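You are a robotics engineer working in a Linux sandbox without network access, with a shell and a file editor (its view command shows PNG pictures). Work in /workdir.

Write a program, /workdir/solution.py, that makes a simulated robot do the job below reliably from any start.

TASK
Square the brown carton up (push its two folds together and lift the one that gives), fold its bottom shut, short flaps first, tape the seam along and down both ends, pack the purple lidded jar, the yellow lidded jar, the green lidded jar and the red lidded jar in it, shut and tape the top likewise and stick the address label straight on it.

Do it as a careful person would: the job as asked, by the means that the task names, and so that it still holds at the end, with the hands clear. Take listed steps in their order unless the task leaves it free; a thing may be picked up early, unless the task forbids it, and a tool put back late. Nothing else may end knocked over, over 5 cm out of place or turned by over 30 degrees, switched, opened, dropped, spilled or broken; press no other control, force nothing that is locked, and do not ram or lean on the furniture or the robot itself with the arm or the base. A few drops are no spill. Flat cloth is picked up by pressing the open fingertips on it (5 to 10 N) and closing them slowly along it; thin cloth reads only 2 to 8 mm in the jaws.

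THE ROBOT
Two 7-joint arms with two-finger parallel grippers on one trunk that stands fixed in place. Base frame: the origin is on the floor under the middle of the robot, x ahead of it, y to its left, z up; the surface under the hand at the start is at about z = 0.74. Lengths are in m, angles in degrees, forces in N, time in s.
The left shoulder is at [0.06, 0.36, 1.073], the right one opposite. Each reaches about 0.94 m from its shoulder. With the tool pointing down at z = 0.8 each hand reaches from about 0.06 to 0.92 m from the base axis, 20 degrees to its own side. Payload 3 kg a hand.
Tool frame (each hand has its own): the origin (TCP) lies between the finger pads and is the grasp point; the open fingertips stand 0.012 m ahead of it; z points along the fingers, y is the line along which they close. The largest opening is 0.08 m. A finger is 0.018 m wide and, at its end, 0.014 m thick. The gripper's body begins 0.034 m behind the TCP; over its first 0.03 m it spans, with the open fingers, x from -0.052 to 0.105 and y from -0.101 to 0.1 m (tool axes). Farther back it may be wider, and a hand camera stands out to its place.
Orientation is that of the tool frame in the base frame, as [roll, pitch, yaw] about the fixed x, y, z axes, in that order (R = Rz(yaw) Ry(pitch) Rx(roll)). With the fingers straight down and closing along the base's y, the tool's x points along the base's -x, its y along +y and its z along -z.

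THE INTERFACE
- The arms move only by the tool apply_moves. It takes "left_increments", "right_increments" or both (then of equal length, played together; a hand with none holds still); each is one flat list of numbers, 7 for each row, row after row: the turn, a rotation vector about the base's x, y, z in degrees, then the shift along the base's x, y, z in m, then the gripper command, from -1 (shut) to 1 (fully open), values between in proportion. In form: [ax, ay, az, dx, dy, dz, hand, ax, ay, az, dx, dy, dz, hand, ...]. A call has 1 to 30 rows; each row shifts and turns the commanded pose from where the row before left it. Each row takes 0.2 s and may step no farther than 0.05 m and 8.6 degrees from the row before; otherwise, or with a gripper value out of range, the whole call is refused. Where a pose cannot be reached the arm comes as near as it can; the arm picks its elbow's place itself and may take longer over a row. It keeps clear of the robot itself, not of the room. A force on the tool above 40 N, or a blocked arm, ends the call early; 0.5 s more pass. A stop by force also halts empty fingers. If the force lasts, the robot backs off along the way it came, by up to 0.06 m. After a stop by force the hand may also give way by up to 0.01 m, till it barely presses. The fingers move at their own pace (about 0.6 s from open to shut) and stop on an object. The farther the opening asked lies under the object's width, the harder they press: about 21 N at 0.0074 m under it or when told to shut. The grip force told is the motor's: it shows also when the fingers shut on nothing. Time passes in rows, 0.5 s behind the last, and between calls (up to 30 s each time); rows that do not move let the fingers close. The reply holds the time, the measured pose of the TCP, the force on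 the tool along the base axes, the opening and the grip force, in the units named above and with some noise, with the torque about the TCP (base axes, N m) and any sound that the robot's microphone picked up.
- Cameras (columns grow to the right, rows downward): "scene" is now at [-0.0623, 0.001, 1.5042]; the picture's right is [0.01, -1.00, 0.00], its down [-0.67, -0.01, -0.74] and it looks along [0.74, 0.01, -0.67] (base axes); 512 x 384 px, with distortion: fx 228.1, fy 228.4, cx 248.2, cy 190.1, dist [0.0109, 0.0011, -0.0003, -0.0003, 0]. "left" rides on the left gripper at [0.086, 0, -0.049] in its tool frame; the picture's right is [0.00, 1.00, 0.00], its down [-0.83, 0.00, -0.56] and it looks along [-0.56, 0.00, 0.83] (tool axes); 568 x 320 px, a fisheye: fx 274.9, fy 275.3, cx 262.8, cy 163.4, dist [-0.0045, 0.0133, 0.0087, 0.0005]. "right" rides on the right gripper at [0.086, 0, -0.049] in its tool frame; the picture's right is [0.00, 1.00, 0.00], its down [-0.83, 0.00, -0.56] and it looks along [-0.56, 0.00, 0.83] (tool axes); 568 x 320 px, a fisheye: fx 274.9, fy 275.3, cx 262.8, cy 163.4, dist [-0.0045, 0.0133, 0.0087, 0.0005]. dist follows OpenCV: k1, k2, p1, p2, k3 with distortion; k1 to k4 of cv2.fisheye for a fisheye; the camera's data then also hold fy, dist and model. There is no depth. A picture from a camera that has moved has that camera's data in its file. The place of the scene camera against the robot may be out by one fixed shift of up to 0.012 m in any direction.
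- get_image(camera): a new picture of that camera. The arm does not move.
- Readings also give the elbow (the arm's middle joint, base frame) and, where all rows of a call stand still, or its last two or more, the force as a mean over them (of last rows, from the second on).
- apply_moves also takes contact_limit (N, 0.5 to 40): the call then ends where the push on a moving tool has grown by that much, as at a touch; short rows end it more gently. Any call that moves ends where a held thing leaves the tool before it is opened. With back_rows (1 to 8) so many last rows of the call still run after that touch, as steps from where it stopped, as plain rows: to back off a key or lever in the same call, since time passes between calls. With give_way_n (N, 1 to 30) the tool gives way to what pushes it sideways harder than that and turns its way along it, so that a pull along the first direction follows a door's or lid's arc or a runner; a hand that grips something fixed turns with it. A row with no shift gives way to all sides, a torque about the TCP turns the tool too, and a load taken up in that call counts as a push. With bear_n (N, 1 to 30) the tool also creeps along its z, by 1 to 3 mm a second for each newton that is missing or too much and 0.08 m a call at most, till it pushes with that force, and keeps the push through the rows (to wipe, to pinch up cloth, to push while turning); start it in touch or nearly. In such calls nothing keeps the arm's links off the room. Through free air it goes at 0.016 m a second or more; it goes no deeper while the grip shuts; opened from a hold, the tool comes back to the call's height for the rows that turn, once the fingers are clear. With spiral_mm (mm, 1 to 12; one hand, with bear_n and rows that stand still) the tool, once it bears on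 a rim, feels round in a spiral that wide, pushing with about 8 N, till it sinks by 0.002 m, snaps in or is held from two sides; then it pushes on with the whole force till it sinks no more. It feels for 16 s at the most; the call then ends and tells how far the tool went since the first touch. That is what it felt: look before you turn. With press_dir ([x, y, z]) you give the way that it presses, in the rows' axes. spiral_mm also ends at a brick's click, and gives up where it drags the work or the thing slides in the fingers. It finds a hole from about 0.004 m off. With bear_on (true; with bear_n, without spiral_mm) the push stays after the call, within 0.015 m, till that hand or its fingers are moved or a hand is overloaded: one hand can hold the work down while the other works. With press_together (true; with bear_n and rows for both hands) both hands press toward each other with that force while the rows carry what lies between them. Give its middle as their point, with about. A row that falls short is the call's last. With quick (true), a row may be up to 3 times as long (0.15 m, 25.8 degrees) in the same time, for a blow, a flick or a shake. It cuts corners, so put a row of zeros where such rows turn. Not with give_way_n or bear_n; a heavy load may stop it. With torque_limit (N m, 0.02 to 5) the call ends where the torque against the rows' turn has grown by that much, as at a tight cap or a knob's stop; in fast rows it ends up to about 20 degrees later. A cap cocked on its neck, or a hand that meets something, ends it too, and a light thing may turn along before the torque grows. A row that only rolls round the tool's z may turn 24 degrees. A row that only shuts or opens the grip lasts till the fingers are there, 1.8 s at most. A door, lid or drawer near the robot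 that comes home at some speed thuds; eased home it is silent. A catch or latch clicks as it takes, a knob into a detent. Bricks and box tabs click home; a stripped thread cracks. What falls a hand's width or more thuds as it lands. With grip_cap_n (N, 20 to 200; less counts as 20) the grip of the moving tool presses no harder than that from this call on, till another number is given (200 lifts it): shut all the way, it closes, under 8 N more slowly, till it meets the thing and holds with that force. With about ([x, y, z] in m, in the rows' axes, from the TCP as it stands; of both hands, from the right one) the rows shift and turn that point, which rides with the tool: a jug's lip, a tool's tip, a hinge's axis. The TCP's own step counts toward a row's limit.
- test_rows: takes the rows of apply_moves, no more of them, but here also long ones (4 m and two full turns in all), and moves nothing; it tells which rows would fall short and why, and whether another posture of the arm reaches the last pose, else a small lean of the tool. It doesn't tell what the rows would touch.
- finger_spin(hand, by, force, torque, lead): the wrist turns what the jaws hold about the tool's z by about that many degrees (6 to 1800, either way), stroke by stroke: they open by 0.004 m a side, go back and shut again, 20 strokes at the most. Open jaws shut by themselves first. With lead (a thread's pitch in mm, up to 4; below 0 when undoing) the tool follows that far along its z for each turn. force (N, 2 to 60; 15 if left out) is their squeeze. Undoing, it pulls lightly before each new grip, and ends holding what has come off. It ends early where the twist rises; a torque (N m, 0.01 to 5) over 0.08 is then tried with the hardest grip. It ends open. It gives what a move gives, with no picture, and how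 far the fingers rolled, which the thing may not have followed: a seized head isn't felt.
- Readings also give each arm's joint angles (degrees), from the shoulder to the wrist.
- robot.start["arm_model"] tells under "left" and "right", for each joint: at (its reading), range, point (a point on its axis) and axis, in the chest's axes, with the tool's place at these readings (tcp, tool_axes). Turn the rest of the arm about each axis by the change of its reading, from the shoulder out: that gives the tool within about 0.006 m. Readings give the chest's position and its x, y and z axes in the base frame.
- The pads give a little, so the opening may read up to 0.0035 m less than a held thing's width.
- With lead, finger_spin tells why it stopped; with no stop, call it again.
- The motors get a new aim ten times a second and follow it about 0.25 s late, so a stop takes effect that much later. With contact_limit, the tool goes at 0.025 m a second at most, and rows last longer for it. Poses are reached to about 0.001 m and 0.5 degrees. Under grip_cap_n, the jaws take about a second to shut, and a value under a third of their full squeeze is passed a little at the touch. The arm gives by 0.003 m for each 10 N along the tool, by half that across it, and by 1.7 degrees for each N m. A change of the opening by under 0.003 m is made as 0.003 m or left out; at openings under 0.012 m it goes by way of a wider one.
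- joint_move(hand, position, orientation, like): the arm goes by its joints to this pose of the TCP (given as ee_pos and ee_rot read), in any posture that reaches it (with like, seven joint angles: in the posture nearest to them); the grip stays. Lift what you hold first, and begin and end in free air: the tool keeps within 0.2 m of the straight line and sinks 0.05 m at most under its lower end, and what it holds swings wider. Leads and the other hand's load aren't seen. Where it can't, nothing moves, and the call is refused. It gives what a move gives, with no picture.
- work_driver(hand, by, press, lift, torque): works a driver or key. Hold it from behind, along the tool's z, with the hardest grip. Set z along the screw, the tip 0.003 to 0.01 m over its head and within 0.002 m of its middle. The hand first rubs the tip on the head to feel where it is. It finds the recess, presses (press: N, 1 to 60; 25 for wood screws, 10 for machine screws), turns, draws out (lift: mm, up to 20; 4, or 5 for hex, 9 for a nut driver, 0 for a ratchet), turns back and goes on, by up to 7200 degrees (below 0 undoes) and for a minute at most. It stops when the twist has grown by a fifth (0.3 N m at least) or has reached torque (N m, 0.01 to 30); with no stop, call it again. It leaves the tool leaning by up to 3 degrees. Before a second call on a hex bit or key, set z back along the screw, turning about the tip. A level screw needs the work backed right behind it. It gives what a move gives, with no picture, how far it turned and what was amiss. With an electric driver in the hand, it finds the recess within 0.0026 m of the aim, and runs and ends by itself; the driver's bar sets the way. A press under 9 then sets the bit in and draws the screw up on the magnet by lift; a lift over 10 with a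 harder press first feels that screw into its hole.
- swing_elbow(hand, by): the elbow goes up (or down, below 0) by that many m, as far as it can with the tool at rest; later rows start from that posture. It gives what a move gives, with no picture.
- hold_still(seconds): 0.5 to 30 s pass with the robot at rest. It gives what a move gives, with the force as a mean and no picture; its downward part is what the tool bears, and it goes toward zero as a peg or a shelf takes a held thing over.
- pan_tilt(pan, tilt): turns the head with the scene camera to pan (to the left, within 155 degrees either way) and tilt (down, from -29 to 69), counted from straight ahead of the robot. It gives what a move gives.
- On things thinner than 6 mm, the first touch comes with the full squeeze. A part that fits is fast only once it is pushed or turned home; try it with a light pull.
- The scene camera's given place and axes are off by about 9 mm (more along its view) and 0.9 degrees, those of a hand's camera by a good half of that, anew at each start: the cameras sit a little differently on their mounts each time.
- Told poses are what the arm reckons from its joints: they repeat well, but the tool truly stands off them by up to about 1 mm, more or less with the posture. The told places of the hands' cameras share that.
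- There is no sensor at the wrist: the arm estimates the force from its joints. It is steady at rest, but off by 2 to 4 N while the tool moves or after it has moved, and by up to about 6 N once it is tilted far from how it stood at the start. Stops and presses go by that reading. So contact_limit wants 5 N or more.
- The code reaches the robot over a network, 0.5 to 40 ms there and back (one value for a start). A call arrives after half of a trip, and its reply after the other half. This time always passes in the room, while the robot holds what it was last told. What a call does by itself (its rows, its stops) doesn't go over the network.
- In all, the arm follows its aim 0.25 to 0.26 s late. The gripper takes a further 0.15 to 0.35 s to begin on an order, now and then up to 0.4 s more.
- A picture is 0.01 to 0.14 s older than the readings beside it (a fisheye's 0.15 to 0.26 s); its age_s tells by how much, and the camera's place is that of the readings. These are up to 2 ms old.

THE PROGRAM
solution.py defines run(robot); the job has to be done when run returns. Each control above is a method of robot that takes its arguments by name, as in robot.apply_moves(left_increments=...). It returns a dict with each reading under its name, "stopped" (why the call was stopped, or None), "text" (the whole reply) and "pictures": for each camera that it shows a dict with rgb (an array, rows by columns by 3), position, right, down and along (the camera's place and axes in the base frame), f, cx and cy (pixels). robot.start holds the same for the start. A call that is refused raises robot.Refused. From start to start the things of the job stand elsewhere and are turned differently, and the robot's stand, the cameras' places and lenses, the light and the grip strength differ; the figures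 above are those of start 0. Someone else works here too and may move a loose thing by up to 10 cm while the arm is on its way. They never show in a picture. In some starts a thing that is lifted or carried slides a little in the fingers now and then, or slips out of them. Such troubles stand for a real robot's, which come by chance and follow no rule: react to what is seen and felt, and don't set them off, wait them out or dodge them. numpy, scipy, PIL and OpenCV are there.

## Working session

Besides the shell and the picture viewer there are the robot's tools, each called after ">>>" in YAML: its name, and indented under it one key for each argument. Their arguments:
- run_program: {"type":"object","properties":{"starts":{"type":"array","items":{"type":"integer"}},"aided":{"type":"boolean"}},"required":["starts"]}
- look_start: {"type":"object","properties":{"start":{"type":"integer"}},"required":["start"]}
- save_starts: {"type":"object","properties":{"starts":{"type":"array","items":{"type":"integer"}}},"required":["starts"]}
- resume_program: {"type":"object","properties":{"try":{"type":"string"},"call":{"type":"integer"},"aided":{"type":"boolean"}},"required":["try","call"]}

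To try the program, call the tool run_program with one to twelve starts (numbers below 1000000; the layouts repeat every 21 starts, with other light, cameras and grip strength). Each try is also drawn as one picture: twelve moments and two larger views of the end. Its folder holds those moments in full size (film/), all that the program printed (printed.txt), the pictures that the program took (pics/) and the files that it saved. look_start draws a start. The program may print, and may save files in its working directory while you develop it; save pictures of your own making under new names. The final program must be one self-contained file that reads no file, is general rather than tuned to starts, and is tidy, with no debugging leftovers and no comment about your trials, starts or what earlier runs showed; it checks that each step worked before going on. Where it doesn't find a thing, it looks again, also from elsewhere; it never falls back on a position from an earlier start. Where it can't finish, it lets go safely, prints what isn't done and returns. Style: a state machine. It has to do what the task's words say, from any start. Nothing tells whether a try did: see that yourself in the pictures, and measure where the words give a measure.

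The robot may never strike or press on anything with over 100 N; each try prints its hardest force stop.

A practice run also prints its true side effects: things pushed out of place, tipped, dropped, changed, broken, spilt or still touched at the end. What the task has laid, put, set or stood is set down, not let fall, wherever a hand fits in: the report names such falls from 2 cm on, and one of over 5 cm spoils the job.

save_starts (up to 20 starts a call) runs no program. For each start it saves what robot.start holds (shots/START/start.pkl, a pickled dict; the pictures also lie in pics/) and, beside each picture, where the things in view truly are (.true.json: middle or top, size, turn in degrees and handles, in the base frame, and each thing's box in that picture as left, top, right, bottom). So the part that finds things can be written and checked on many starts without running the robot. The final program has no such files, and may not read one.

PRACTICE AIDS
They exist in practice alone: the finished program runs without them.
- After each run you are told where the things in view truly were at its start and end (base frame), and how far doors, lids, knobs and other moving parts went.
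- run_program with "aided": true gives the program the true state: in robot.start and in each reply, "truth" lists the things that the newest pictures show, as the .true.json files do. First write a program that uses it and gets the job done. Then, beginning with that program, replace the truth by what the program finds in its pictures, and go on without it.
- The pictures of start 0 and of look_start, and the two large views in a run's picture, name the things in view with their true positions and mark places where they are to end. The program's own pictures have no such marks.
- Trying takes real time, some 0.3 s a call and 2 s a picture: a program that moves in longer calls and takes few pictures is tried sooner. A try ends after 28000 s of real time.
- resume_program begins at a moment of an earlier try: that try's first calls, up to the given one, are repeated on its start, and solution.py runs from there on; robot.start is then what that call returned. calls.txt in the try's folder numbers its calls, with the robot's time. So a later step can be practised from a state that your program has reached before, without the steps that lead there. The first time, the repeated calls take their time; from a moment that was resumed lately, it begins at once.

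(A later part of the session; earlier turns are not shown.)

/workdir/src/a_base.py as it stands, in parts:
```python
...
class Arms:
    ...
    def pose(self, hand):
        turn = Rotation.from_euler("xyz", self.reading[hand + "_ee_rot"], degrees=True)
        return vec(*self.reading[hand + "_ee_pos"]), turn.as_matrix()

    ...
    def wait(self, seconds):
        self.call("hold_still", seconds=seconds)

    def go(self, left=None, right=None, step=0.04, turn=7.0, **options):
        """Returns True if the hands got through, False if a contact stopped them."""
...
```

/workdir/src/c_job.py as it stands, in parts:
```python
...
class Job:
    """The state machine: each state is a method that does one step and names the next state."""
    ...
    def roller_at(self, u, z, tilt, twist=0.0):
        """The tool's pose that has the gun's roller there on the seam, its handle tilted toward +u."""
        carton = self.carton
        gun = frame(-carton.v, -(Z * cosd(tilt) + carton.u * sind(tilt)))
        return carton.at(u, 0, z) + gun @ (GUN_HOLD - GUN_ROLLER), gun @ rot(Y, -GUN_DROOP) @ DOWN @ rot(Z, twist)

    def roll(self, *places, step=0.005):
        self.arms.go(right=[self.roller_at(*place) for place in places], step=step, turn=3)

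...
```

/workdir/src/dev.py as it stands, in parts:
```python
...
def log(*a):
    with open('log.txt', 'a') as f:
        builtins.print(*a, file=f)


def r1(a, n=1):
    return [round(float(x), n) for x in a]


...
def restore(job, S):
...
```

```bash
cd /workdir; cat src/dev.py; cat tools/build.py tools/sum.sh tools/tapestat.py tools/aik.py
```

```text
# ================================================================ DEV HARNESS (never in the final program)
import sys, pickle, base64, builtins, inspect, json, time


def log(*a):
    with open('log.txt', 'a') as f:
        builtins.print(*a, file=f)


def r1(a, n=1):
    return [round(float(x), n) for x in a]


HAND_BOXES = dict(body=((-0.032, -0.1, -0.105), (0.032, 0.1, -0.034)), box=((-0.052, -0.035, -0.10), (-0.03, 0.035, -0.034)),
                  stalk=((0.03, -0.02, -0.075), (0.105, 0.02, -0.034)), wrist=((-0.045, -0.045, -0.27), (0.045, 0.045, -0.10)))


def box_points(lo, hi):
    g = [np.linspace(a, b, max(2, int((b - a) / 0.02) + 1)) for a, b in zip(lo, hi)]
    return np.array(np.meshgrid(*g)).reshape(3, -1).T


HAND_PTS = {k: box_points(*b) for k, b in HAND_BOXES.items()}


def box_dist(P, lo, hi):
    return np.linalg.norm(np.maximum(0, np.maximum(np.array(lo) - P, P - np.array(hi))), axis=1).min()


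def clearances(before, kw, things):
    worst = {}
    poses = {}
    n = 1
    for h in HANDS:
        p, R = vec(*before[h + '_ee_pos']), Rotation.from_euler('xyz', before[h + '_ee_rot'], degrees=True).as_matrix()
        poses[h] = [(p, R)]
        for row in np.reshape(kw.get(h + '_increments', []), (-1, 7)):
            p, R = p + row[3:6], Rotation.from_rotvec(row[:3], degrees=True).as_matrix() @ R
            poses[h].append((p, R))
        n = max(n, len(poses[h]))
    obst = {'table': (vec(0.95, 0, 0.72), np.eye(3), vec(0.4, 0.7, 0.02)), 'leaflet': (vec(1.0, 0, 0.85), np.eye(3), vec(0.04, 0.25, 0.12))}
    for name, t in things.items():
        if 'jar' in name or 'label' in name or 'gun' in name:
            if t['centre'][2] < 0.82 and t.get('size'):
                obst[name.split()[0] if 'jar' in name else name.split()[-1]] = (vec(*t['centre']), rot(Z, t['yaw']), vec(*t['size']) / 2)
    for i in range(n):
        P = {h: poses[h][min(i, len(poses[h]) - 1)] for h in HANDS}
        for h in HANDS:
            if len(poses[h]) == 1:
                continue
            o = HANDS[1 - HANDS.index(h)]
            for part, pts in HAND_PTS.items():
                W = pts @ P[h][1].T + P[h][0]
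                L = (W - P[o][0]) @ P[o][1]
                for other, b in HAND_BOXES.items():
                    k = 'hands'
                    d = box_dist(L, *b)
                    if d < worst.get(k, (9,))[0]:
                        worst[k] = (d, f'{h[0]}.{part}-{other}')
                for k, (c, R, half) in obst.items():
                    d = box_dist((W - c) @ R, -half, half)
                    if d < worst.get(k, (9,))[0]:
                        worst[k] = (d, f'{h[0]}.{part}')
    return ' '.join(f'[{k} {w} {d * 1000:.0f}]' for k, (d, w) in worst.items() if d < (0.02 if k == 'hands' else 0.012) and not (k == 'gun' and w[0] == 'r'))


class Proxy:
    """counts and logs the calls; keeps the truth"""

    def __init__(s, robot, first):
        s.r, s.n, s.start, s.Refused = robot, first, robot.start, robot.Refused
        s.things = {t['name']: t for t in robot.start.get('truth') or []}
        s.fresh = set()
        s.job = None

    def __getattr__(s, name):
        def f(**kw):
            where = [f'{x.function}:{x.lineno}' for x in inspect.stack(0)[1:8]
                     if x.function not in ('call', 'go', 'move', 'both', 'f', 'run', 'set_grip', 'swing', 'wait', 'shoot', 'work')][:1]
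            s.n += 1
            near = clearances(s.job.arms.reading, kw, s.things) if name == 'apply_moves' else ''
            try:
                r = getattr(s.r, name)(**kw)
            except s.r.Refused as e:
                log(s.n, name, where, 'REFUSED', e)
                raise
            for t in r.get('truth') or []:
                s.things[t['name']] = t
                s.fresh.add(t['name'])
            if name == 'hold_still' and kw['seconds'] < 1:
                return r
            if name == 'get_image':
                p = dict(r['pictures'][kw['camera']])
                rec = dict(n=s.n, cam=kw['camera'], pic=p, truth=r.get('truth'), where=where, state=s.job and s.job.state,
                           reading={k: v for k, v in s.job.arms.reading.items() if k not in ('pictures', 'truth', 'text', 'arm_model')})
                rec['pic']['rgb'] = cv2.imencode('.png', np.ascontiguousarray(p['rgb']))[1].tobytes()
                if KEEP:
                    pickle.dump(rec, open(f'view_{s.n:04d}.pkl', 'wb'))
                return r
            hs = [h for h in HANDS if h + '_increments' in kw or kw.get('hand') == h] or HANDS
            line = f"{s.n} t{r['time']:.0f} {where[0] if where else name}"
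            for h in hs:
                line += (f" |{h[0].upper()} {r1(1000 * vec(*r[h + '_ee_pos']), None)} F{r1(r[h + '_wrist_force'])} g{r[h + '_finger_gap'] * 1000:.1f}")
                q = r[h + '_joint angles']
                m = np.minimum(np.array(q) - [-164, -99, -164, 6, -164, -33, -209], np.array([164, 99, 164, 174, 164, 179, 119]) - q)
                if VERBOSE or m.min() < 12:
                    line += f" q{r1(q, None)}"
                tq = vec(*r[h + '_wrist_torque'])
                if np.abs(tq).max() > 0.5:
                    line += f" T{r1(tq, 2)}"
            line = line.replace(', ', ',')
            for l in r['text'].splitlines():
                if l.startswith('heard') or 'reach' in l:
                    line += ' >> ' + l[:150]
            if r['stopped']:
                line += ' STOP ' + str(r['stopped'])
            log(line + (' NEAR ' + near if near else ''))
            return r
        return f


def abbreviate(P, names):
    c = P.things.get('brown carton', {})
    s = f"c={c.get('centre')} yaw={c.get('yaw')} tilt={c.get('tilt')} "
    s += ' '.join(''.join(w[0] if w != 'back' else 'k' for w in n.split()[2:]) + '=' + str(round(t['now']))
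                  for n, t in sorted(P.things.items()) if 'now' in t and 'carton' in n and n in names)
    return s


def plain(v):
    if isinstance(v, (Flat, Carton)):
        return ('__obj__', type(v).__name__, dict(v.__dict__))
    return v


NOTES = []


def note(*a):
    NOTES.append(a)


def true_carton(T, guess):
    walls = ['brown carton', 'brown carton back wall', 'brown carton left wall', 'brown carton right wall']
    f, k, l, r = (vec(*T[n]['centre']) for n in walls)
    mid = (f + k + l + r) / 4
    u = unit(level(r - l, 0)); u *= np.sign(u @ guess.u)
    return mid, math.degrees(math.atan2(u[1], u[0]))


class LogEyes(Eyes):
    """logs what is found, and how far from the truth where there is one"""

    def report(s, method, args, out):
        P = s.arms.robot
        scores = [np.round(np.ravel(n[2]), 2).tolist() if n[0] != 'tape' else round(float(np.min(n[2])), 2) for n in NOTES]
        NOTES.clear()
        T = {k: v for k, v in P.things.items() if k in P.fresh}
        text, err = str(out), ''
        try:
            if out is not None and method == 'flat':
                text = f'{r1(out.middle[:2] * 1000, None)} yaw {out.yaw:.1f} angle {out.angle:.0f}'
                t = T['brown carton']; err = r1([*(out.middle - t['centre'])[:2] * 1000, out.yaw - t['yaw'] - 90])
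            if out is not None and method == 'carton':
                text = f'{r1(out.lid[:2] * 1000, None)} yaw {out.yaw:.1f} skew {out.skew:.1f} {r1(out.flaps.values(), None)}'
                mid, yaw = true_carton(T, out); err = r1([*(out.lid - mid)[:2] * 1000, out.yaw - yaw])
            if out is not None and method == 'jar':
                text = f'{args[1]} {r1(out * 1000, None)}'
                err = r1((out - T[args[1] + ' lidded jar']['centre'] - 0.032 * Z) * 1000)
            if out is not None and method in ('gun', 'label'):
                text = f'{r1(out[0][:2] * 1000, None)} yaw {out[1]:.1f}'
                t = T['red tape gun' if method == 'gun' else 'address label']
                err = r1([*(out[0] - t['centre'])[:2] * 1000, (out[1] - t['yaw'] + 45) % 90 - 45])
        except KeyError:
            pass
        if not (method == 'jar' and len(args) > 4 and out is None):
            log(f'   {method.upper()} {text} score {scores}'.replace(', ', ','), f'ERR {err}'.replace(', ', ',') if err else '')
        if KEEP and method != 'taped':
            pickle.dump(dict(method=method, args=[plain(x) for x in args[1:]], first=P.n - len(s.latest) + 1, last=P.n, out=plain(out),
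                             state=P.job.state, things=T, mount=s.mount), open(f'case_{P.n:04d}_{len(T) and method or method}.pkl', 'wb'))
        return out

    def shoot(s, *hands):
        s.arms.robot.fresh = set()
        return Eyes.shoot(s, *hands)

    def calibrate(s, hand, views):
        ok = Eyes.calibrate(s, hand, views)
        log('   MOUNT', hand, r1(s.mount[hand][:3] * 1000), r1(np.degrees(s.mount[hand][3:]), 2), ok)
        return ok


for _m in ('flat', 'carton', 'jar', 'gun', 'label', 'taped'):
    def _f(s, *a, _m=_m):
        f = Eyes.__dict__[_m]
        return s.report(_m, a, f.__func__(*a) if isinstance(f, staticmethod) else f(s, *a))
    setattr(LogEyes, _m, _f)


def snapshot(job):
    A = job.arms
    keep = {k: v for k, v in job.__dict__.items() if k not in ('arms', 'eyes', 'step')}
    eyes = {k: v for k, v in job.eyes.__dict__.items() if k not in ('arms', 'latest')}
    pickle.dump(dict(n=A.robot.n, job={k: plain(v) for k, v in keep.items()}, eyes={k: plain(v) for k, v in eyes.items()},
                     aim=A.aim, grip=A.grip, things=A.robot.things), open(f'snap_{A.robot.n:04d}_{job.state}.pkl', 'wb'))


def restore(job, S):
    def rich(v):
        if isinstance(v, tuple) and len(v) == 3 and isinstance(v[0], str) and v[0] == '__obj__':
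            o = object.__new__(globals()[v[1]]); o.__dict__.update(v[2]); return o
        return v
    job.__dict__.update({k: rich(v) for k, v in S['job'].items()})
    job.eyes.__dict__.update({k: rich(v) for k, v in S['eyes'].items()})
    job.arms.aim, job.arms.grip = S['aim'], S['grip']
    job.arms.robot.things = {**S['things'], **job.arms.robot.things}


class Halt(BaseException):
    pass


def run(robot):
    S = pickle.loads(base64.b64decode(SNAP)) if SNAP else None
    P = Proxy(robot, S['n'] if S else 0)
    job = Job(P)
    P.job = job
    if EYES:
        job.eyes = globals()[EYES](job.arms)
    if S:
        restore(job, S)
    if BEGIN:
        job.state = BEGIN
    step = job.step
    def stepped():
        log(f'== {job.state} (after call {P.n})')
        snapshot(job)
        if job.state == UNTIL:
            raise Halt
        try:
            return step()
        except Setback as e:
            log('SETBACK', job.state, e)
            P.fresh = set()
            for c in ('left', 'right', 'scene'):
                job.arms.call('get_image', camera=c)
            T = P.things
            log('   TRUTH', ' '.join(f"{k.split()[0 if 'jar' in k else -1]}{r1(1000 * vec(*t['centre']), None)}y{t['yaw']:.0f}t{t['tilt']}".replace(', ', ',')
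                                     for k, t in T.items() if k in P.fresh and 'tilt' in t and k.split()[-1] in ('jar', 'gun', 'carton', 'label')))
            if STRICT:
                raise Halt
            raise
    job.step = stepped
    try:
        job.work()
    except Halt:
        pass
    except Exception:
        import traceback
        log(traceback.format_exc())
#!/usr/bin/env python3
"""build.py [final] [from=RUN:STATE[:k]] [until=STATE] [begin=STATE] [eyes=TruthEyes] [v=1] [strict=0] [keep=0] [x=extra.py]"""
import sys,glob,base64,os
os.chdir('/workdir')
o=dict(a.split('=',1) if '=' in a else (a,'1') for a in sys.argv[1:])
src=''.join(open(f).read() for f in sorted(glob.glob('src/[a-z]_*.py')))
if 'final' not in o:
    snap=''
    if 'from' in o:
        r,st,*k=o['from'].split(':'); r,_,st_=r.partition('s'); d=glob.glob(f'runs/{int(r):03d}_'+(f'start{st_}' if st_ else '*'))[0]
        fs=sorted(glob.glob(f'{d}/**/snap_*_{st}.pkl',recursive=True)); f=fs[int(k[0]) if k else 0]
        snap=base64.b64encode(open(f,'rb').read()).decode(); print('resume',os.path.basename(d),'call',int(os.path.basename(f).split('_')[1]))
    src+=open('src/dev.py').read()
    for x in o.get('x','').split(','):
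        if x: src+='\n'+open(x).read()
    src+=f"\nSNAP={snap!r}\nUNTIL={o.get('until')!r}\nBEGIN={o.get('begin')!r}\nEYES={o.get('eyes','LogEyes')!r}\nVERBOSE={int(o.get('v',0))}\nSTRICT={int(o.get('strict',1))}\nKEEP={int(o.get('keep',1))}\n"
open('solution.py','w').write(src)
compile(src,'solution.py','exec')
#!/bin/bash
# summary of the last N runs
for R in $(ls -d /workdir/runs/* | tail -${1:-1}); do echo "## $R  last: $(grep '^==' $R/log.txt | tail -1)"; grep -B${2:-1} "SETBACK\|STOP\|Error\|REFUSED" $R/log.txt | cut -c1-${3:-230}; done
import sys,re,glob
for d in sys.argv[1:]:
  for f in sorted(glob.glob(f'/workdir/runs/{int(d):03d}_*/log.txt')):
    st=None; out=''
    for l in open(f):
        if l.startswith('=='):
            st=l.split()[1]
            if st=='tape_far_end': out=f.split('/')[-2][4:].replace('start','s')+' '
            elif st in('tape_seam','tape_near_end'): out+='| '
            elif out: print(out); out=''
        m=re.search(r'roll:\d+ \|R \[[^]]*\] F\[([^]]*)\] g([\d.]+)',l) or re.search(r'tape_far_end:\d+ \|R \[8[^]]*\] F\[([^]]*)\] g([\d.]+)',l)
        if m and st and st.startswith('tape'):
            F=[float(x) for x in m.group(1).split(',')]; g=float(m.group(2))
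            out+=f"{F[0]:.0f},{F[2]:.0f}"+(f"g{g-22:.1f}" if g>22.25 else '')+('r' if 'rip' in l else '')+('S' if 'snap' in l else '')+' '
"""analytic IK (q7 as parameter) and path feasibility"""
import sys; sys.path.insert(0,'/workdir/tools')
import numpy as np
from lib0 import V,rot,frame,unit,cosd,sind,X,Y,Z,DOWN
LO=np.array([-164,-99,-164,6,-164,-33,-209.]);HI=np.array([164,99,164,174,164,179,119.])
def Rz(a):
    c,s=np.cos(a),np.sin(a); o=np.zeros_like(a); return np.stack([np.stack([c,-s,o],-1),np.stack([s,c,o],-1),np.stack([o,o,o+1],-1)],-2)
def Ry(a):
    c,s=np.cos(a),np.sin(a); o=np.zeros_like(a); return np.stack([np.stack([c,o,s],-1),np.stack([o,o+1,o],-1),np.stack([-s,o,c],-1)],-2)
T=lambda R:np.swapaxes(R,-1,-2)
mv=lambda R,v:np.einsum('...ij,...j->...i',R,v)
def aik(h,p,R,dq=1.0):
    sg=1 if h=='right' else -1
    S=V(0.06,-0.36*sg,1.073)
    q7=np.radians(np.arange(-209,119.01,dq))
    R6=R@Rz(-sg*q7)
    W=p-R[:,2]*0.2071+0.088*R6[:,:,0]
    d=S-W; L=np.linalg.norm(d,axis=1)
    a,b=np.hypot(.316,.0825),np.hypot(.384,.0825); al,be=np.arctan2(.0825,.316),np.arctan2(.0825,.384)
    c=(L*L-a*a-b*b)/(2*a*b); ok=np.abs(c)<=1
    out=[]
    for s4 in (1,):
        q4=s4*np.arccos(np.clip(c,-1,1))+al+be
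        # shoulder as seen from the wrist in link 4's frame
        e=V(.0825,0,-.384)+mv(Ry(-q4),V(-.0825,0,-.316))
        d6=mv(T(R6),d)
        r=np.hypot(d6[:,0],d6[:,2]); k=e[:,2]/r; ok2=ok&(np.abs(k)<=1)
        for s6 in (1,-1):
            q6=np.arctan2(-d6[:,0],d6[:,2])+s6*np.arccos(np.clip(k,-1,1))
            q6=(q6+np.radians(107))%(2*np.pi)-np.radians(107)
            d5=mv(Ry(q6),d6)
            z5=np.arctan2(e[:,1],e[:,0])-np.arctan2(d5[:,1],d5[:,0]); z5=(z5+np.pi)%(2*np.pi)-np.pi
            R3=R6@Ry(-q6)@Rz(-z5)@Ry(-q4)
            for s2 in (1,-1):
                q2=s2*np.arccos(np.clip(R3[:,2,2],-1,1))
                z1=np.arctan2(s2*R3[:,1,2],s2*R3[:,0,2]); z3=np.arctan2(s2*R3[:,2,1],-s2*R3[:,2,0])
                q=np.degrees(np.stack([sg*z1,q2,sg*z3,q4,sg*z5,q6,q7],1))
                el=S+mv(R3,V(.0825,0,.316))
                out.append(np.hstack([q,el])[ok2])
    q=np.vstack(out); m=np.minimum(q[:,:7]-LO,HI-q[:,:7]); m[:,3]=np.minimum(m[:,3],q[:,3]-28)
    m=m.min(1); k=m>0
    return q[k],m[k]
def path_margin(h,path,jump=22,dq=1.0,trace=False,elbow_min=0.85):
    """best min-margin along a continuous path"""
    prev=None; hist=[]
    for p,R in path:
        q,m=aik(h,p,R,dq); k=(q[:,9]>elbow_min)&(q[:,7]>-0.1); q,m=q[k],m[k]
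        if not len(q): return (-1,len(hist)) if trace else -1
        if prev is not None:
            D=np.abs(q[:,None,:7]-prev[0][None,:,:7]).max(2)
            s=np.where(D<jump,prev[1][None]-D*1e-3,-1); j=s.argmax(1); m=np.minimum(m,s.max(1))
            if m.max()<=0: return (-1,len(hist)) if trace else -1
        else: j=None
        prev=(q,m); hist.append((q,j))
    if not trace: return m.max()
    i=m.argmax(); best=m[i]; qs=[]
    for q,j in hist[::-1]:
        qs.append(q[i]); i=j[i] if j is not None else None
    return best,np.array(qs[::-1])
if __name__=='__main__':
    from kin import fk
    np.set_printoptions(precision=2,suppress=True,linewidth=200)
    for h in ('left','right'):
        q0=[20,40,30,100,60,50,30]; p,R,_,_=fk(h,q0); q,m=aik(h,p,R); print(q[np.abs(q[:,:7]-q0).max(1).argmin()],len(q))
```

```bash
cd /workdir; python3 tools/tapestat.py 60; grep -n "gripper_force\|GRIP" runs/060_start9/log.txt | head -3; sed -n '/== hold_shut/,/== check_tape/p' runs/060_start9/log.txt | head -70 | cut -c1-200
```

```text
s10 1,-3 7,-4g1.2 7,-6g3.6r 1,-4 | 3,18r 4,18r 2,11g1.0r 2,5g1.0r | 1,-5r -3,-5r -6,-4 -7,-6 -10,-4 -11,-3g0.3r -9,-4g0.3r -11,-4g0.3 -8,-4g0.3 1,-5g0.3S 
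s10 0,-4 7,-4g0.9r 4,1g2.8r 0,-5 | 1,6 1,7r 3,10r 2,5r | -4,4 -11,6 -13,5 -19,8g1.0 -18,7g2.1 -20,7g3.6 -22,7g4.8 2,-4g0.7 
s10 0,-3 7,-3g0.9r 6,1g2.8r 0,-4 | 2,6 3,8r 4,10r 3,6r | 1,-5 -3,-5r -8,-4 -10,-4 -10,-3g0.3r -9,-4g0.3r -8,-4g0.3rS -10,-3g0.3 1,-5g0.3S 
s11 -0,-3 8,-3g0.9 8,-5g3.0r 1,-5r | 2,18 2,18r 1,20g0.4r 2,10g0.4r | 0,-4r -8,-3 -9,-3 -11,-5 -12,-2r -10,-2r -12,-3 -10,-2 -1,-3S 
s11 -1,-3 8,-4g1.0rS 8,-7g3.4rS -0,-5 | 2,16r 3,16r 3,14r 1,9r | 0,-3 -7,-3r -9,-2 -12,-2 -13,-2r -13,-2r -12,-3 -12,-3rS -0,-5S 
s12 2,-4 7,-5g1.1r 8,-6g3.5r 3,-6 | 4,13r 4,14r 5,9g1.1r 3,2g1.1r | 4,-4r -1,-4r -4,-4 -5,-4g0.4r -6,-5g0.9 -6,-4g0.9r -5,-4g0.9 -4,-4g0.9 2,-5S 
s12 4,-6 9,-5g1.3r 9,-7g4.0r 3,-6 | 4,13r 6,16r 5,8g1.1r 6,2g1.1r | 5,-5r -1,-4r -3,-4 -5,-5g0.4r -5,-4g0.9 -5,-4g0.9r -4,-4g0.9rS -4,-4g0.9r 3,-6S 
s13 2,-5 10,-3g0.6r 11,-5g3.0r 2,-5r | 4,14 6,14r 4,13r 5,10r | 3,-4r -2,-3r -3,-3 -5,-2 -6,-3r -8,-3 -8,-4 -8,-4r -7,-3 -6,-4 2,-6S 
s13 2,-4 10,-3g1.0rS 10,-4g3.4r 3,-4 | 5,13r 6,15r 6,15r 5,8r | 2,-5 -5,-4r -8,-4 -9,-2r -8,-1r -6,-1 -8,-0rS 3,-4S 
s6 -2,-6 5,-6g1.1 6,-8g3.5r -0,-7 | 1,15r 2,16r -0,11g0.8r -2,5g0.8r | -0,-6r -4,-6r -5,-6 -8,-7 -9,-7 -11,-7r -13,-6 -11,-8r -10,-6 -12,-5 -1,-7S 
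s6 0,-7 7,-7g1.1r 7,-3g3.2r 1,-7 | 1,5 1,7r 1,8r 1,4r | -0,-8 -5,-8r -10,-6 -10,-5r -9,-5 -10,-5r -9,-6rS -3,-6S 
s7 2,-4 10,-7g0.7r 11,-5g3.1r 3,-3 | 4,10r 6,13r 5,12r 4,10r | 3,-3r -0,-4 -3,-4 -4,-4 -6,-4 -6,-4 -8,-4 -10,-2r -8,-3r -7,-4 -9,-2 3,-5S 
s7 4,-5 7,-4g0.9r 11,-1g3.1r 3,-4 | 4,9 5,10r 6,10r 4,7r | 4,-4r -3,-4 -6,-4 -8,-4r -7,-3 -6,-4r -6,-3rS 2,-5S 
s8 -1,-4 3,-4g1.2r 5,-6g3.5r -1,-3 | 1,15r 0,16r 0,11g0.8r -0,6g1.2r | -3,-3g0.4r -7,-2g0.4r -9,-2g0.4 -11,-3g0.4 -13,-2g0.4 -13,-0g0.4 -13,-2g0.4r -11,-1g0.4 -12,-0g0.4 -3,-5S 
s8 -2,-5 5,-4g1.6r 6,-6g4.2rS -0,-4 | 2,18r 2,18r 1,11g1.6r -0,6g1.6r | -2,-3r -8,-3g0.4r -10,-2g0.4 -12,-1g0.4 -12,-3g0.8 -12,-2g0.8r -12,-2g0.8rS -12,-1g0.8r -1,-5S 
s9 -1,-8 5,-9g6.1 5,-8g9.4r -1,-9r | -0,6g3.4r -0,5g3.4r -2,-8g3.4r -1,-7g2.8 | -2,-8g2.8 -2,-8g2.8 -1,-8g2.8 -2,-8g2.8 -5,-8g2.8r -6,-7g2.8 -7,-7g3.1 -8,-7g3.4 -7,-7g3.7 -6,-7g3.7 -6,-8g3.7 -6,-7g3.7 -2,-8g2.8S 
s9 -2,-8 2,-8g5.7rS 5,-8g8.7rS -1,-8 | 0,7g1.8r -0,5g2.1r -4,13g0.4r -0,-1g1.1 | -1,-7g0.8r -8,-7g0.8r -8,-7g0.8 -8,-7g1.4 -8,-6g1.8r -6,-7g1.8rS -7,-7g1.8 -7,-7g2.1r -2,-8g1.8S 
== hold_shut (after call 138)
139 t256 hold_shut:1097 |L [581,-91,999] F[0.9,-1.4,-0.9] g79.9 |R [596,-418,997] F[-0.1,-1.1,0.5] g79.9
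140 t258 hold_shut:1099 |L [582,-91,939] F[0.4,-1.8,7.9] g79.2
141 t259 press_down:1090 |L [581,-92,932] F[2.0,0.3,11.4] g78.5
142 t260 press_down:1090 |L [581,-92,928] F[-0.6,1.2,18.1] g77.9
143 t261 press_down:1090 |L [581,-92,928] F[-1.8,0.8,25.2] g77.5
144 t262 press_down:1090 |L [581,-93,928] F[-2.5,1.1,28.6] g77.5
== take_gun (after call 144)
145 t263 find:840 |R [596,-418,998] F[0.0,-1.1,0.4] g79.9
   GUN [745,-426] yaw 8.2 score [[0.75]] 
148 t266 take_gun:1116 |R [695,-448,864] F[0.3,-1.7,-0.4] g49.8
   GUN [745,-426] yaw 9.3 score [[0.71]] ERR [0.3,-1.3,-0.7]
151 t268 take_gun:1121 |R [696,-448,814] F[0.4,-1.4,-0.1] g49.8
152 t271 take_gun:1122 |R [696,-449,764] F[0.3,-0.8,-1.2] g49.8
153 t273 take_gun:1124 |R [697,-449,764] F[-1.1,-0.7,-0.7] g22.1
154 t276 take_gun:1130 |R [696,-449,1013] F[-0.7,-1.1,-5.5] g22.1
== tape_far_end (after call 154)
155 t281 tape_far_end:1146 |R [646,-319,1117] F[-1.7,-0.6,-8.5] g22.1
156 t284 tape_far_end:1147 |R [807,-105,1047] F[-1.4,0.5,-8.1] g22.1
157 t286 roll:1140 |R [794,-105,1047] F[4.9,-1.6,-8.8] g28.1 T[0.07,-0.71,0.07]
158 t289 roll:1140 |R [795,-106,1094] F[4.6,0.0,-8.0] g31.4 T[-0.14,-0.9,-0.01] >> heard: rip, rip
159 t293 roll:1140 |R [766,-102,1130] F[-1.2,-1.1,-8.7] g22.1 >> heard: rip
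== tape_seam (after call 159)
160 t295 roll:1140 |R [766,-102,1114] F[-0.4,-0.8,6.2] g25.4 T[0.15,1.19,0.04] >> heard: rip
161 t298 roll:1140 |R [699,-97,1113] F[-0.3,-0.9,5.2] g25.4 T[0.11,1.1,-0.06] >> heard: rip, rip, rip
162 t299 tape_seam:1166 |L [581,-90,931] F[2.5,-2.4,-0.4] g79.9
163 t304 tape_seam:1167 |L [666,-41,937] F[1.3,-3.6,2.1] g49.8 NEAR [hands l.box-body 5]
164 t304 press_down:1090 |L [665,-41,929] F[1.6,-4.4,3.1] g49.8
165 t305 press_down:1090 |L [665,-41,928] F[-1.5,-3.2,16.3] g49.8
166 t306 press_down:1090 |L [665,-42,928] F[-3.6,-2.5,23.7] g49.8
167 t313 roll:1140 |R [523,-81,1105] F[-1.8,-0.7,-8.0] g25.4 T[0.1,0.56,-0.12] >> heard: rip, rip
168 t315 roll:1140 |R [483,-78,1100] F[-1.1,-0.2,-7.2] g24.8
== tape_near_end (after call 168)
169 t321 roll:1140 |R [344,-66,974] F[-1.9,0.4,-8.2] g24.8 q[15,-14,16,172,138,73,-61] T[0.09,0.76,-0.09]
170 t321 roll:1140 |R [348,-66,974] F[-2.1,-0.1,-8.2] g24.8 q[15,-13,16,172,138,74,-62] T[0.23,0.79,0.0]
171 t322 roll:1140 |R [351,-67,974] F[-1.2,-0.3,-8.0] g24.8 q[14,-12,16,171,137,74,-62] T[0.1,0.96,-0.1]
172 t323 roll:1140 |R [352,-66,974] F[-1.8,-0.9,-8.0] g24.8 q[14,-12,16,171,137,74,-62] T[0.14,0.78,-0.13]
173 t324 roll:1140 |R [354,-67,974] F[-4.6,-0.4,-8.0] g24.8 q[14,-12,15,171,137,73,-61] T[0.14,1.17,0.05] >> heard: rip
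174 t324 roll:1140 |R [354,-67,974] F[-6.5,0.0,-7.2] g24.8 q[14,-12,15,171,137,73,-61] T[-0.04,1.25,-0.12]
175 t325 roll:1140 |R [357,-67,974] F[-7.4,0.4,-7.3] g25.1 q[14,-12,15,170,136,73,-61] T[0.1,1.23,-0.11]
176 t326 roll:1140 |R [359,-67,974] F[-8.1,0.5,-7.3] g25.4 q[14,-11,15,170,136,73,-61] T[0.05,1.32,-0.07]
177 t327 roll:1140 |R [361,-68,963] F[-7.1,-0.6,-7.1] g25.7 q[13,-8,15,169,136,75,-63] T[-0.07,1.24,-0.05]
178 t328 roll:1140 |R [361,-67,951] F[-5.6,0.7,-6.7] g25.7 q[13,-5,14,169,135,76,-65] T[-0.07,1.3,-0.07]
179 t329 roll:1140 |R [361,-68,940] F[-5.7,0.8,-8.1] g25.7 q[12,-2,14,168,135,77,-67] T[0.15,1.19,-0.08]
180 t330 roll:1140 |R [361,-67,930] F[-5.9,1.5,-7.4] g25.7 q[12,1,14,168,135,78,-69] T[0.11,1.2,0.04]
181 t336 roll:1140 |R [434,-73,1165] F[-1.7,-0.4,-8.0] g24.8 T[0.01,0.56,-0.11] >> heard: snap
182 t336 tape_near_end:1188 |L [666,-41,936] F[2.4,-4.8,1.6] g49.8
183 t339 tape_near_end:1189 |L [654,64,1053] F[1.3,-2.0,-0.5] g49.8
== return_gun (after call 183)
184 t341 return_gun:1197 |R [596,-318,1115] F[-1.8,-0.3,-7.9] g22.1
185 t347 return_gun:1198 |R [696,-448,792] F[0.8,-1.1,-2.6] g22.1
186 t348 return_gun:1199 |R [696,-448,764] F[-1.1,-0.1,2.9] g22.1
187 t351 return_gun:1200 |R [695,-448,764] F[-0.2,-1.3,-0.1] g50.2
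188 t352 return_gun:1202 |R [696,-448,841] F[0.8,-1.2,-0.9] g50.2
189 t353 find:840 |R [595,-417,997] F[0.6,-1.4,-0.8] g79.9
   GUN [756,-421] yaw 7.5 score [[0.75]] ERR [0.7,-0.9,-1.5]
== take_stock (after call 191)
192 t358 find:840 |L [618,-4,1053] F[2.2,-1.4,-0.6] g79.9 |R [598,-180,1049] F[0.0,-0.3,-0.1] g79.9
   CARTON [640,-96] yaw -3.7 skew -2.1 [90,90,90,90] score [[0.43]] ERR [0.9,-0.2,0.8]
== check_tape (after call 195)
== hold_shut (after call 416)
417 t767 hold_shut:1097 |L [588,-70,933] F[1.2,-1.6,-1.2] g79.9 |R [600,-421,1001] F[0.2,-0.3,0.1] g79.9
418 t770 hold_shut:1099 |L [589,-71,872] F[-0.6,-2.2,8.9] g79.5
419 t771 press_down:1090 |L [589,-71,866] F[0.0,-1.5,9.7] g78.9
420 t772 press_down:1090 |L [589,-71,860] F[-0.9,0.2,13.1] g77.9
421 t773 press_down:1090 |L [589,-71,859] F[-3.3,3.6,26.3] g77.9
422 t773 press_down:1090 |L [589,-71,859] F[-4.1,4.1,28.3] g77.9
== take_gun (after call 422)
423 t774 find:840 |R [599,-421,1001] F[-0.5,-0.6,-0.3] g79.9
   GUN [756,-421] yaw 7.8 score [[0.76]] 
```

```bash
cd /workdir; sed -n '/== draw_near/,/== splay_long/p' runs/060_start12/log.txt | head -90 | cut -c1-220
```

```text
== draw_near (after call 24)
   PEEK [([0.736, 0.008, 0.742], -91.0)]
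26 t29 draw_near:904 |L [600,250,971] F[-0.5,-1.0,0.5] g80.1 |R [725,-76,776] F[0.5,-0.3,0.8] g80.1
   PEEK [([0.736, 0.008, 0.742], -91.0)]
28 t30 draw_near:905 |R [726,-76,764] F[-1.1,-0.1,10.5] g79.9
   PEEK [([0.736, 0.008, 0.742], -91.0)]
30 t33 draw_near:906 |R [606,-84,764] F[2.8,1.8,9.8] g80.1
== size_up (after call 30)
31 t36 find:840 |L [572,70,970] F[1.9,2.0,2.3] g80.1 |R [573,-189,970] F[0.5,0.8,-0.4] g80.1
   FLAT [614,0] yaw 0.1 angle 2 score [[0.52]] ERR [-0.2,0.0,0.1]
== square_up (after call 34)
35 t41 square_up:922 |L [614,124,800] F[0.2,0.6,1.9] g0.0 |R [616,-265,800] F[-0.4,1.4,0.7] g0.0
36 t42 square_up:924 |L [614,120,762] F[0.3,2.7,1.8] g0.0 |R [615,-260,762] F[-0.3,0.3,-0.1] g0.0
37 t43 square_up:925 |L [614,120,752] F[-1.0,-0.3,-0.3] g0.0 |R [616,-259,752] F[-1.9,0.5,3.3] g0.0 STOP stopped in row 3 (right hand): the force on the tool passed its limit at 40 N (the readings are from after the stop
SETBACK square_up stopped in row 3 (right hand): the force on the tool passed its limit at 40 N (the readings are from after the stop); the commanded pose is now the measured one
   TRUTH purple[780,314,782]y-116t0 yellow[752,229,782]y-98t0 green[862,288,782]y-103t0 red[834,202,782]y-120t0 label[840,-289,815]y-95t0 gun[745,-425,769]y10t0 carton[614,0,742]y-90t0
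== recover (after call 40)
41 t45 withdraw:799 |L [614,120,752] F[-1.0,-0.1,-0.5] g12.1 |R [616,-259,752] F[-0.8,0.5,0.4] g12.1
42 t48 withdraw:805 |L [614,120,1050] F[0.9,1.4,1.1] g12.1
43 t52 withdraw:805 |R [616,-260,1049] F[-0.2,-0.3,-0.8] g12.1
44 t54 withdraw:807 |L [520,300,1050] F[-0.4,2.3,0.7] g12.1
45 t55 withdraw:807 |R [520,-300,1050] F[0.2,0.3,0.1] g12.1
== size_up (after call 45)
46 t59 find:840 |L [574,70,970] F[2.3,1.0,0.9] g80.1 |R [574,-190,970] F[-0.4,0.5,1.0] g80.1
   FLAT [614,0] yaw 0.3 angle 2 score [[0.52]] ERR [0.4,0.2,0.3]
== square_up (after call 49)
50 t63 square_up:922 |L [614,126,801] F[0.0,0.8,3.5] g0.0 |R [616,-265,800] F[-0.1,-0.1,0.5] g0.0
51 t64 square_up:924 |L [614,121,762] F[0.4,-0.9,1.5] g0.0 |R [616,-259,761] F[-0.4,0.1,0.2] g0.0
52 t65 square_up:925 |L [613,121,752] F[-2.9,1.9,3.7] g0.0 |R [616,-260,752] F[-0.3,-0.9,2.6] g0.0
53 t66 square_up:928 |L [613,111,752] F[-1.6,3.1,4.7] g0.0 |R [616,-249,752] F[0.0,-2.6,1.4] g0.0
54 t67 square_up:928 |L [613,109,752] F[-3.2,10.7,6.0] g0.0 |R [616,-246,752] F[-1.1,-7.1,2.9] g0.0
55 t68 square_up:928 |L [614,109,752] F[-4.3,21.1,7.9] g0.0 |R [616,-246,752] F[0.6,-16.0,3.2] g0.0
56 t69 square_up:928 |L [614,109,752] F[-5.7,25.3,7.8] g0.0 |R [616,-246,752] F[-0.8,-21.7,3.4] g0.0
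57 t70 square_up:928 |L [614,109,752] F[-5.7,28.9,8.8] g0.0 |R [616,-246,752] F[-1.0,-23.8,4.0] g0.0
58 t71 square_up:934 |L [614,109,752] F[-5.9,29.0,8.8] g0.0 |R [616,-245,762] F[-0.1,-23.3,1.5] g0.0
59 t72 square_up:934 |L [614,109,752] F[-6.6,29.4,9.5] g0.0 |R [616,-243,777] F[-0.5,-24.1,3.4] g0.0
60 t73 square_up:934 |L [614,109,752] F[-4.8,23.4,7.5] g0.0 |R [617,-238,796] F[-0.5,-19.2,4.6] g0.0
61 t75 square_up:934 |L [614,111,755] F[-2.0,13.3,2.0] g0.0 |R [617,-228,818] F[-0.4,-11.8,3.3] g0.0
62 t77 square_up:934 |L [614,112,756] F[-3.8,8.6,6.5] g0.0 |R [616,-211,842] F[0.3,-6.7,2.8] g0.0
63 t78 square_up:934 |L [614,114,757] F[-2.3,9.8,4.6] g0.0 T[-0.69,-0.08,-0.09] |R [616,-190,861] F[-0.4,-10.7,2.2] g0.0 NEAR [table l.body 8]
64 t82 square_up:935 |L [614,114,757] F[0.0,8.7,3.6] g0.0 T[-0.63,-0.11,-0.13] |R [616,-190,862] F[-0.4,-10.3,2.5] g0.0
65 t84 square_up:936 |R [616,-240,799] F[-0.2,-1.4,1.2] g0.0
66 t85 square_up:937 |L [614,131,766] F[1.2,1.2,-0.2] g0.0 |R [616,-269,800] F[-0.3,-0.7,-0.4] g0.0 NEAR [table l.body 7]
== size_up (after call 66)
67 t89 find:840 |L [574,70,969] F[0.8,1.3,0.3] g80.1 |R [575,-191,968] F[-0.2,-0.4,0.3] g80.1
   FLAT [614,0] yaw 0.5 angle 24 score [[0.44]] ERR [-0.1,0.1,0.5]
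== crease (after call 70)
71 t94 crease:948 |L [450,100,919] F[0.6,1.6,2.3] g16.7 |R [566,-281,949] F[-0.6,0.6,-0.8] g80.1
72 t97 crease:949 |L [448,-16,772] F[3.4,1.1,4.0] g16.7
73 t98 crease:950 |L [468,-16,742] F[1.8,0.6,1.6] g16.7
74 t99 crease:951 |L [508,-15,742] F[2.1,2.1,2.7] g16.7
75 t100 crease:952 |L [508,-16,742] F[3.4,0.4,2.1] g3.3
76 t102 crease:959 |R [596,-261,774] F[-0.2,-0.2,-0.1] g0.0
77 t107 crease:960 |R [594,-37,837] F[0.1,-1.9,1.3] g0.0
78 t133 crease:961 |L [508,-15,742] F[2.6,2.5,0.9] g3.3 |R [594,-38,837] F[-0.2,-1.9,1.1] g0.0
79 t137 crease:962 |R [550,-441,998] F[-0.3,0.7,0.2] g0.0
   FLAT [614,-1] yaw -0.2 angle 91 score [[0.44]] ERR [0.1,-0.8,-1.2]
== upend (after call 81)
82 t143 upend:972 |L [568,-16,1008] F[-0.4,-1.3,1.2] g3.3
83 t146 upend:976 |L [645,-148,985] F[-0.6,0.5,2.2] g3.3
84 t148 upend:977 |L [647,-148,970] F[0.0,-0.8,0.2] g3.3
85 t149 upend:978 |L [647,-148,970] F[-0.4,-0.6,0.0] g28.4
== take_stock (after call 85)
86 t153 find:840 |L [627,17,1053] F[-1.3,0.0,1.6] g80.1 |R [607,-163,1052] F[0.5,-0.3,-0.7] g79.6
   CARTON [646,-78] yaw -6.0 skew -6.2 [2,1,-3,-2] score [[0.46]] ERR [0.1,0.6,0.3]
== splay_long (after call 89)
```

```bash
cd /workdir; grep -l "bear_n" exp/* tools/* tmp/*.py 2>/dev/null; grep -h "bear_n" exp/* | cut -c1-200 | head -20; ls runs | tail -12; cat runs/060_start9/printed.txt | tail -20; sed -n '/== hold_shut/,/== check_tape/p' runs/060_start10/log.txt | sed -n '/== hold_shut (after call 4/,$p' | head -50 | cut -c1-200
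```

```text
058_start2
058_start3
059_start4
059_start5
060_start10
060_start11
060_start12
060_start13
060_start6
060_start7
060_start8
060_start9
Setback in take_jar: stopped in row 3 (left hand): the held thing left the tool; the commanded pose is now the measured one
== hold_shut (after call 438)
439 t836 hold_shut:1097 |L [584,-72,933] F[-0.6,1.1,0.6] g79.7 |R [603,-419,1000] F[0.5,-1.3,-0.8] g79.9
440 t839 hold_shut:1099 |L [585,-72,869] F[1.2,0.1,1.8] g79.7
441 t840 press_down:1090 |L [585,-73,860] F[2.1,0.6,1.2] g79.7
442 t841 press_down:1090 |L [585,-72,859] F[-1.2,4.9,14.1] g79.7
443 t842 press_down:1090 |L [585,-72,859] F[-2.9,7.0,21.4] g79.7
== take_gun (after call 443)
444 t842 find:840 |R [603,-419,1000] F[1.5,-1.0,-1.0] g79.9
   GUN [751,-442] yaw 17.9 score [[0.67]] ERR [0.5,-0.8,-0.1]
447 t846 take_gun:1116 |R [714,-472,866] F[1.2,0.1,-2.4] g50.0
   GUN [751,-442] yaw 17.7 score [[0.71]] ERR [-0.0,-0.7,-0.3]
450 t848 take_gun:1121 |R [714,-472,816] F[0.8,-0.3,-3.2] g50.0
451 t851 take_gun:1122 |R [713,-471,766] F[0.7,-1.2,-0.9] g50.0
452 t852 take_gun:1124 |R [713,-472,766] F[-0.2,-0.9,-0.1] g22.0
453 t856 take_gun:1130 |R [713,-471,1015] F[1.2,-0.5,-6.2] g22.0
== tape_far_end (after call 453)
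454 t860 tape_far_end:1146 |R [653,-319,1120] F[-0.2,-2.4,-4.3] g22.0
455 t864 tape_far_end:1147 |R [821,-89,980] F[0.3,-3.3,-2.9] g22.0
456 t865 roll:1140 |R [809,-90,981] F[7.2,-3.1,-3.2] g22.9 T[-0.03,-0.8,-0.16] >> heard: rip
457 t868 roll:1140 |R [808,-88,1033] F[6.2,-2.8,1.4] g24.8 >> heard: rip, rip
458 t871 roll:1140 |R [780,-85,1064] F[0.3,-2.9,-3.9] g22.0
== tape_seam (after call 458)
459 t873 roll:1140 |R [780,-85,1045] F[2.1,-2.5,5.7] g22.0
460 t877 roll:1140 |R [714,-78,1045] F[3.1,-2.7,8.5] g22.0 >> heard: rip, rip
461 t878 tape_seam:1166 |L [585,-72,868] F[0.5,2.2,-0.2] g79.7
462 t882 tape_seam:1167 |L [669,-25,872] F[-0.8,0.5,0.6] g49.7 NEAR [hands l.box-body 13]
463 t883 press_down:1090 |L [669,-25,863] F[0.1,0.9,2.0] g49.7
464 t884 press_down:1090 |L [670,-25,860] F[-1.7,0.4,10.0] g49.7 T[0.57,0.0,0.07]
465 t885 press_down:1090 |L [670,-25,859] F[-6.4,2.3,25.5] g49.7 T[0.58,0.12,0.09]
466 t892 roll:1140 |R [539,-60,1044] F[3.6,-3.7,9.5] g22.0 >> heard: rip, rip, rip, rip, rip
467 t894 roll:1140 |R [497,-56,1038] F[2.7,-3.7,6.1] g22.0 T[0.05,-0.53,-0.29] >> heard: rip
== tape_near_end (after call 467)
468 t899 roll:1140 |R [358,-42,908] F[1.1,-3.2,-4.8] g22.1 q[-12,10,41,164,140,76,-78]
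469 t900 roll:1140 |R [360,-42,907] F[-3.1,-1.6,-4.7] g22.1 q[-12,10,40,164,139,76,-77] T[0.32,0.76,-0.11] >> heard: rip
470 t901 roll:1140 |R [361,-43,906] F[-7.7,-2.2,-4.1] g22.1 q[-12,10,40,164,138,76,-77] T[0.29,1.03,-0.15]
471 t901 roll:1140 |R [362,-43,906] F[-10.1,-2.2,-3.7] g22.1 q[-12,10,40,164,138,75,-76] T[0.36,1.08,-0.13]
472 t903 roll:1140 |R [364,-43,896] F[-9.9,-1.7,-3.1] g22.3 q[-12,14,39,162,137,75,-79] T[0.1,1.27,-0.14] >> heard: rip
473 t904 roll:1140 |R [364,-43,885] F[-8.7,-2.6,-4.1] g22.3 T[0.29,1.03,-0.2] >> heard: rip
474 t905 roll:1140 |R [364,-43,873] F[-8.2,-3.0,-3.9] g22.3 T[0.22,1.03,-0.03] >> heard: snap, rip
475 t906 roll:1140 |R [364,-43,862] F[-9.5,-2.6,-2.6] g22.3 T[0.17,0.94,-0.19]
476 t911 roll:1140 |R [448,-51,1099] F[0.6,-2.4,-5.2] g22.3 >> heard: snap
477 t912 tape_near_end:1188 |L [670,-25,868] F[-0.5,0.5,-0.7] g49.7
478 t914 tape_near_end:1189 |L [660,81,989] F[-0.7,0.6,-0.5] g49.7
== return_gun (after call 478)
479 t916 return_gun:1197 |R [602,-318,1119] F[0.7,-3.2,-4.0] g22.0
480 t922 return_gun:1198 |R [713,-471,793] F[2.1,-1.4,-6.0] g22.0 T[-0.13,0.56,-0.14]
481 t924 return_gun:1199 |R [713,-471,766] F[3.0,-0.3,-1.3] g22.0
482 t926 return_gun:1200 |R [713,-470,764] F[2.3,-0.9,-2.0] g50.0
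483 t926 return_gun:1202 |R [713,-471,843] F[2.2,-0.6,-2.4] g50.0
484 t929 find:840 |R [603,-418,998] F[1.2,-0.8,-0.7] g79.9
```

```bash
cd /workdir; cat > exp/b1.py <<'EOF'
def tape_seam(self):
    arms, carton = self.arms, self.carton
    def show():
        log('   TEXT', arms.reading['text'][:700].replace('\n', ' / '))
    self.roll((0.088, 0.026, 3), step=0.003)
    def bear(*places, n=8, d=-Z, step=0.005):
        arms.go(right=[self.roller_at(*p) for p in places], step=step, turn=3, bear_n=n, press_dir=[float(x) for x in d])
        show()
    bear(*[(0.088, 0.026, 3)] * 8)
    log('   off', r1(1000 * (arms.pose('right')[0] - arms.aim['right'][0])))
    bear((0.055, 0.026, 3))
    log('   off', r1(1000 * (arms.pose('right')[0] - arms.aim['right'][0])))
    bear((0.02, 0.026, 3))
    log('   off', r1(1000 * (arms.pose('right')[0] - arms.aim['right'][0])))
    arms.wait(2)
    log('   off', r1(1000 * (arms.pose('right')[0] - arms.aim['right'][0])))
    raise Halt
Job.tape_seam = tape_seam
EOF
python3 - <<'EOF'
import re
s=open('/workdir/src/dev.py').read()
s=s.replace("    if S:\n        restore(job, S)","    if S:\n        restore(job, S)\n        if job.carton is not None and not hasattr(job.carton, 'shut'):\n            job.carton.shut = False")
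open('/workdir/src/dev.py','w').write(s)
EOF
python3 tools/build.py from=60s9:tape_seam x=exp/b1.py
```

```text
resume 060_start9 call 159
```

>>> resume_program:
  try: "060_start9"
  call: 159
  aided: true

```text
start 9: the program ran to its end; ended at 302 s after 5 calls; force stops 0; side effects: jam carton back bottom is still touched; jam carton front bottom is still touched; tape gun is still touched; picture: runs/061_start9/film.png
truly, at the start (base frame, m): brown carton middle [0.727, 0.029, 0.742], turned -88.0 degrees; purple lidded jar middle [0.76, 0.312, 0.782], turned -96.0 degrees; brown carton inside top [0.683, 0.028, 0.813], turned -88.0 degrees; yellow lidded jar middle [0.763, 0.222, 0.782], turned -78.0 degrees; green lidded jar middle [0.846, 0.315, 0.782], turned -83.0 degrees; red lidded jar middle [0.849, 0.225, 0.782], turned -100.0 degrees; address label middle [0.818, -0.289, 0.815], turned -99.0 degrees; brown carton back bottom flap middle [0.646, -0.114, 0.751], turned to 0.0 degrees (shut 90.0, open 0.0); brown carton back wall middle [0.732, -0.111, 0.751], turned to 178.0 degrees (shut 90.0, open 0.0); brown carton front bottom flap middle [0.641, 0.026, 0.742], turned to 0.0 degrees (shut 90.0, open 0.0); brown carton left bottom flap middle [0.644, 0.051, 0.748], turned to 0.0 degrees (shut 90.0, open 0.0); brown carton left wall middle [0.726, 0.054, 0.748], turned to 2.0 degrees (shut 90.0, open 0.0); brown carton back top flap middle [0.819, -0.108, 0.751], turned to 0.0 degrees (shut 90.0, open 0.0); parcel board middle [0.804, 0.269, 0.745], turned -88.0 degrees; label feeder middle [0.844, -0.293, 0.777], turned -99.0 degrees
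truly, at the end (base frame, m): brown carton middle [0.631, -0.169, 0.861], turned -4.0 degrees; purple lidded jar middle [0.76, 0.312, 0.782], turned -96.0 degrees; brown carton inside top [0.636, -0.097, 0.906], turned -4.0 degrees; yellow lidded jar middle [0.763, 0.222, 0.782], turned -78.0 degrees; green lidded jar middle [0.846, 0.315, 0.782], turned -83.0 degrees; red lidded jar middle [0.849, 0.225, 0.782], turned -100.0 degrees; address label middle [0.818, -0.289, 0.815], turned -99.0 degrees; brown carton left bottom flap middle [0.578, -0.094, 0.908], turned to 90.0 degrees (shut 90.0, open 0.0); brown carton front bottom flap middle [0.633, -0.133, 0.912], turned to 90.4 degrees (shut 90.0, open 0.0); brown carton back bottom flap middle [0.645, -0.062, 0.912], turned to 90.3 degrees (shut 90.0, open 0.0); brown carton left wall middle [0.543, -0.09, 0.861], turned to 87.3 degrees (shut 90.0, open 0.0); red tape gun middle [0.712, -0.102, 1.064], turned 139.0 degrees; brown carton back wall middle [0.648, -0.026, 0.861], turned to 92.7 degrees (shut 90.0, open 0.0); brown carton left top flap middle [0.543, -0.09, 0.779], turned to 0.0 degrees (shut 90.0, open 0.0); brown carton front top flap middle [0.631, -0.168, 0.775], turned to 2.2 degrees (shut 90.0, open 0.0); brown carton back top flap middle [0.648, -0.026, 0.775], turned to -0.5 degrees (shut 90.0, open 0.0)
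truly, parts that move: brown carton back bottom flap turns from 90 (shut) to 0 (open) degrees: 0 at the start, -87.8 to 90.3 on the way, 90.3 at the end; brown carton back wall turns from 90 (shut) to 0 (open) degrees: 178 at the start, 46.4 to 178 on the way, 92.7 at the end; brown carton front bottom flap turns from 90 (shut) to 0 (open) degrees: 0 at the start, -90.3 to 90.4 on the way, 90.4 at the end; brown carton left bottom flap turns from 90 (shut) to 0 (open) degrees: 0 at the start, 0 to 102.4 on the way, 90 at the end; brown carton left wall turns from 90 (shut) to 0 (open) degrees: 2 at the start, 2 to 133.6 on the way, 87.3 at the end; brown carton back top flap turns from 90 (shut) to 0 (open) degrees: 0 at the start, -2.6 to 1.3 on the way, -0.5 at the end; brown carton left top flap turns from 90 (shut) to 0 (open) degrees: 0 at the start, 0 to 0 on the way, 0 at the end; brown carton front top flap turns from 90 (shut) to 0 (open) degrees: 0 at the start, 0 to 8.2 on the way, 2.2 at the end
```

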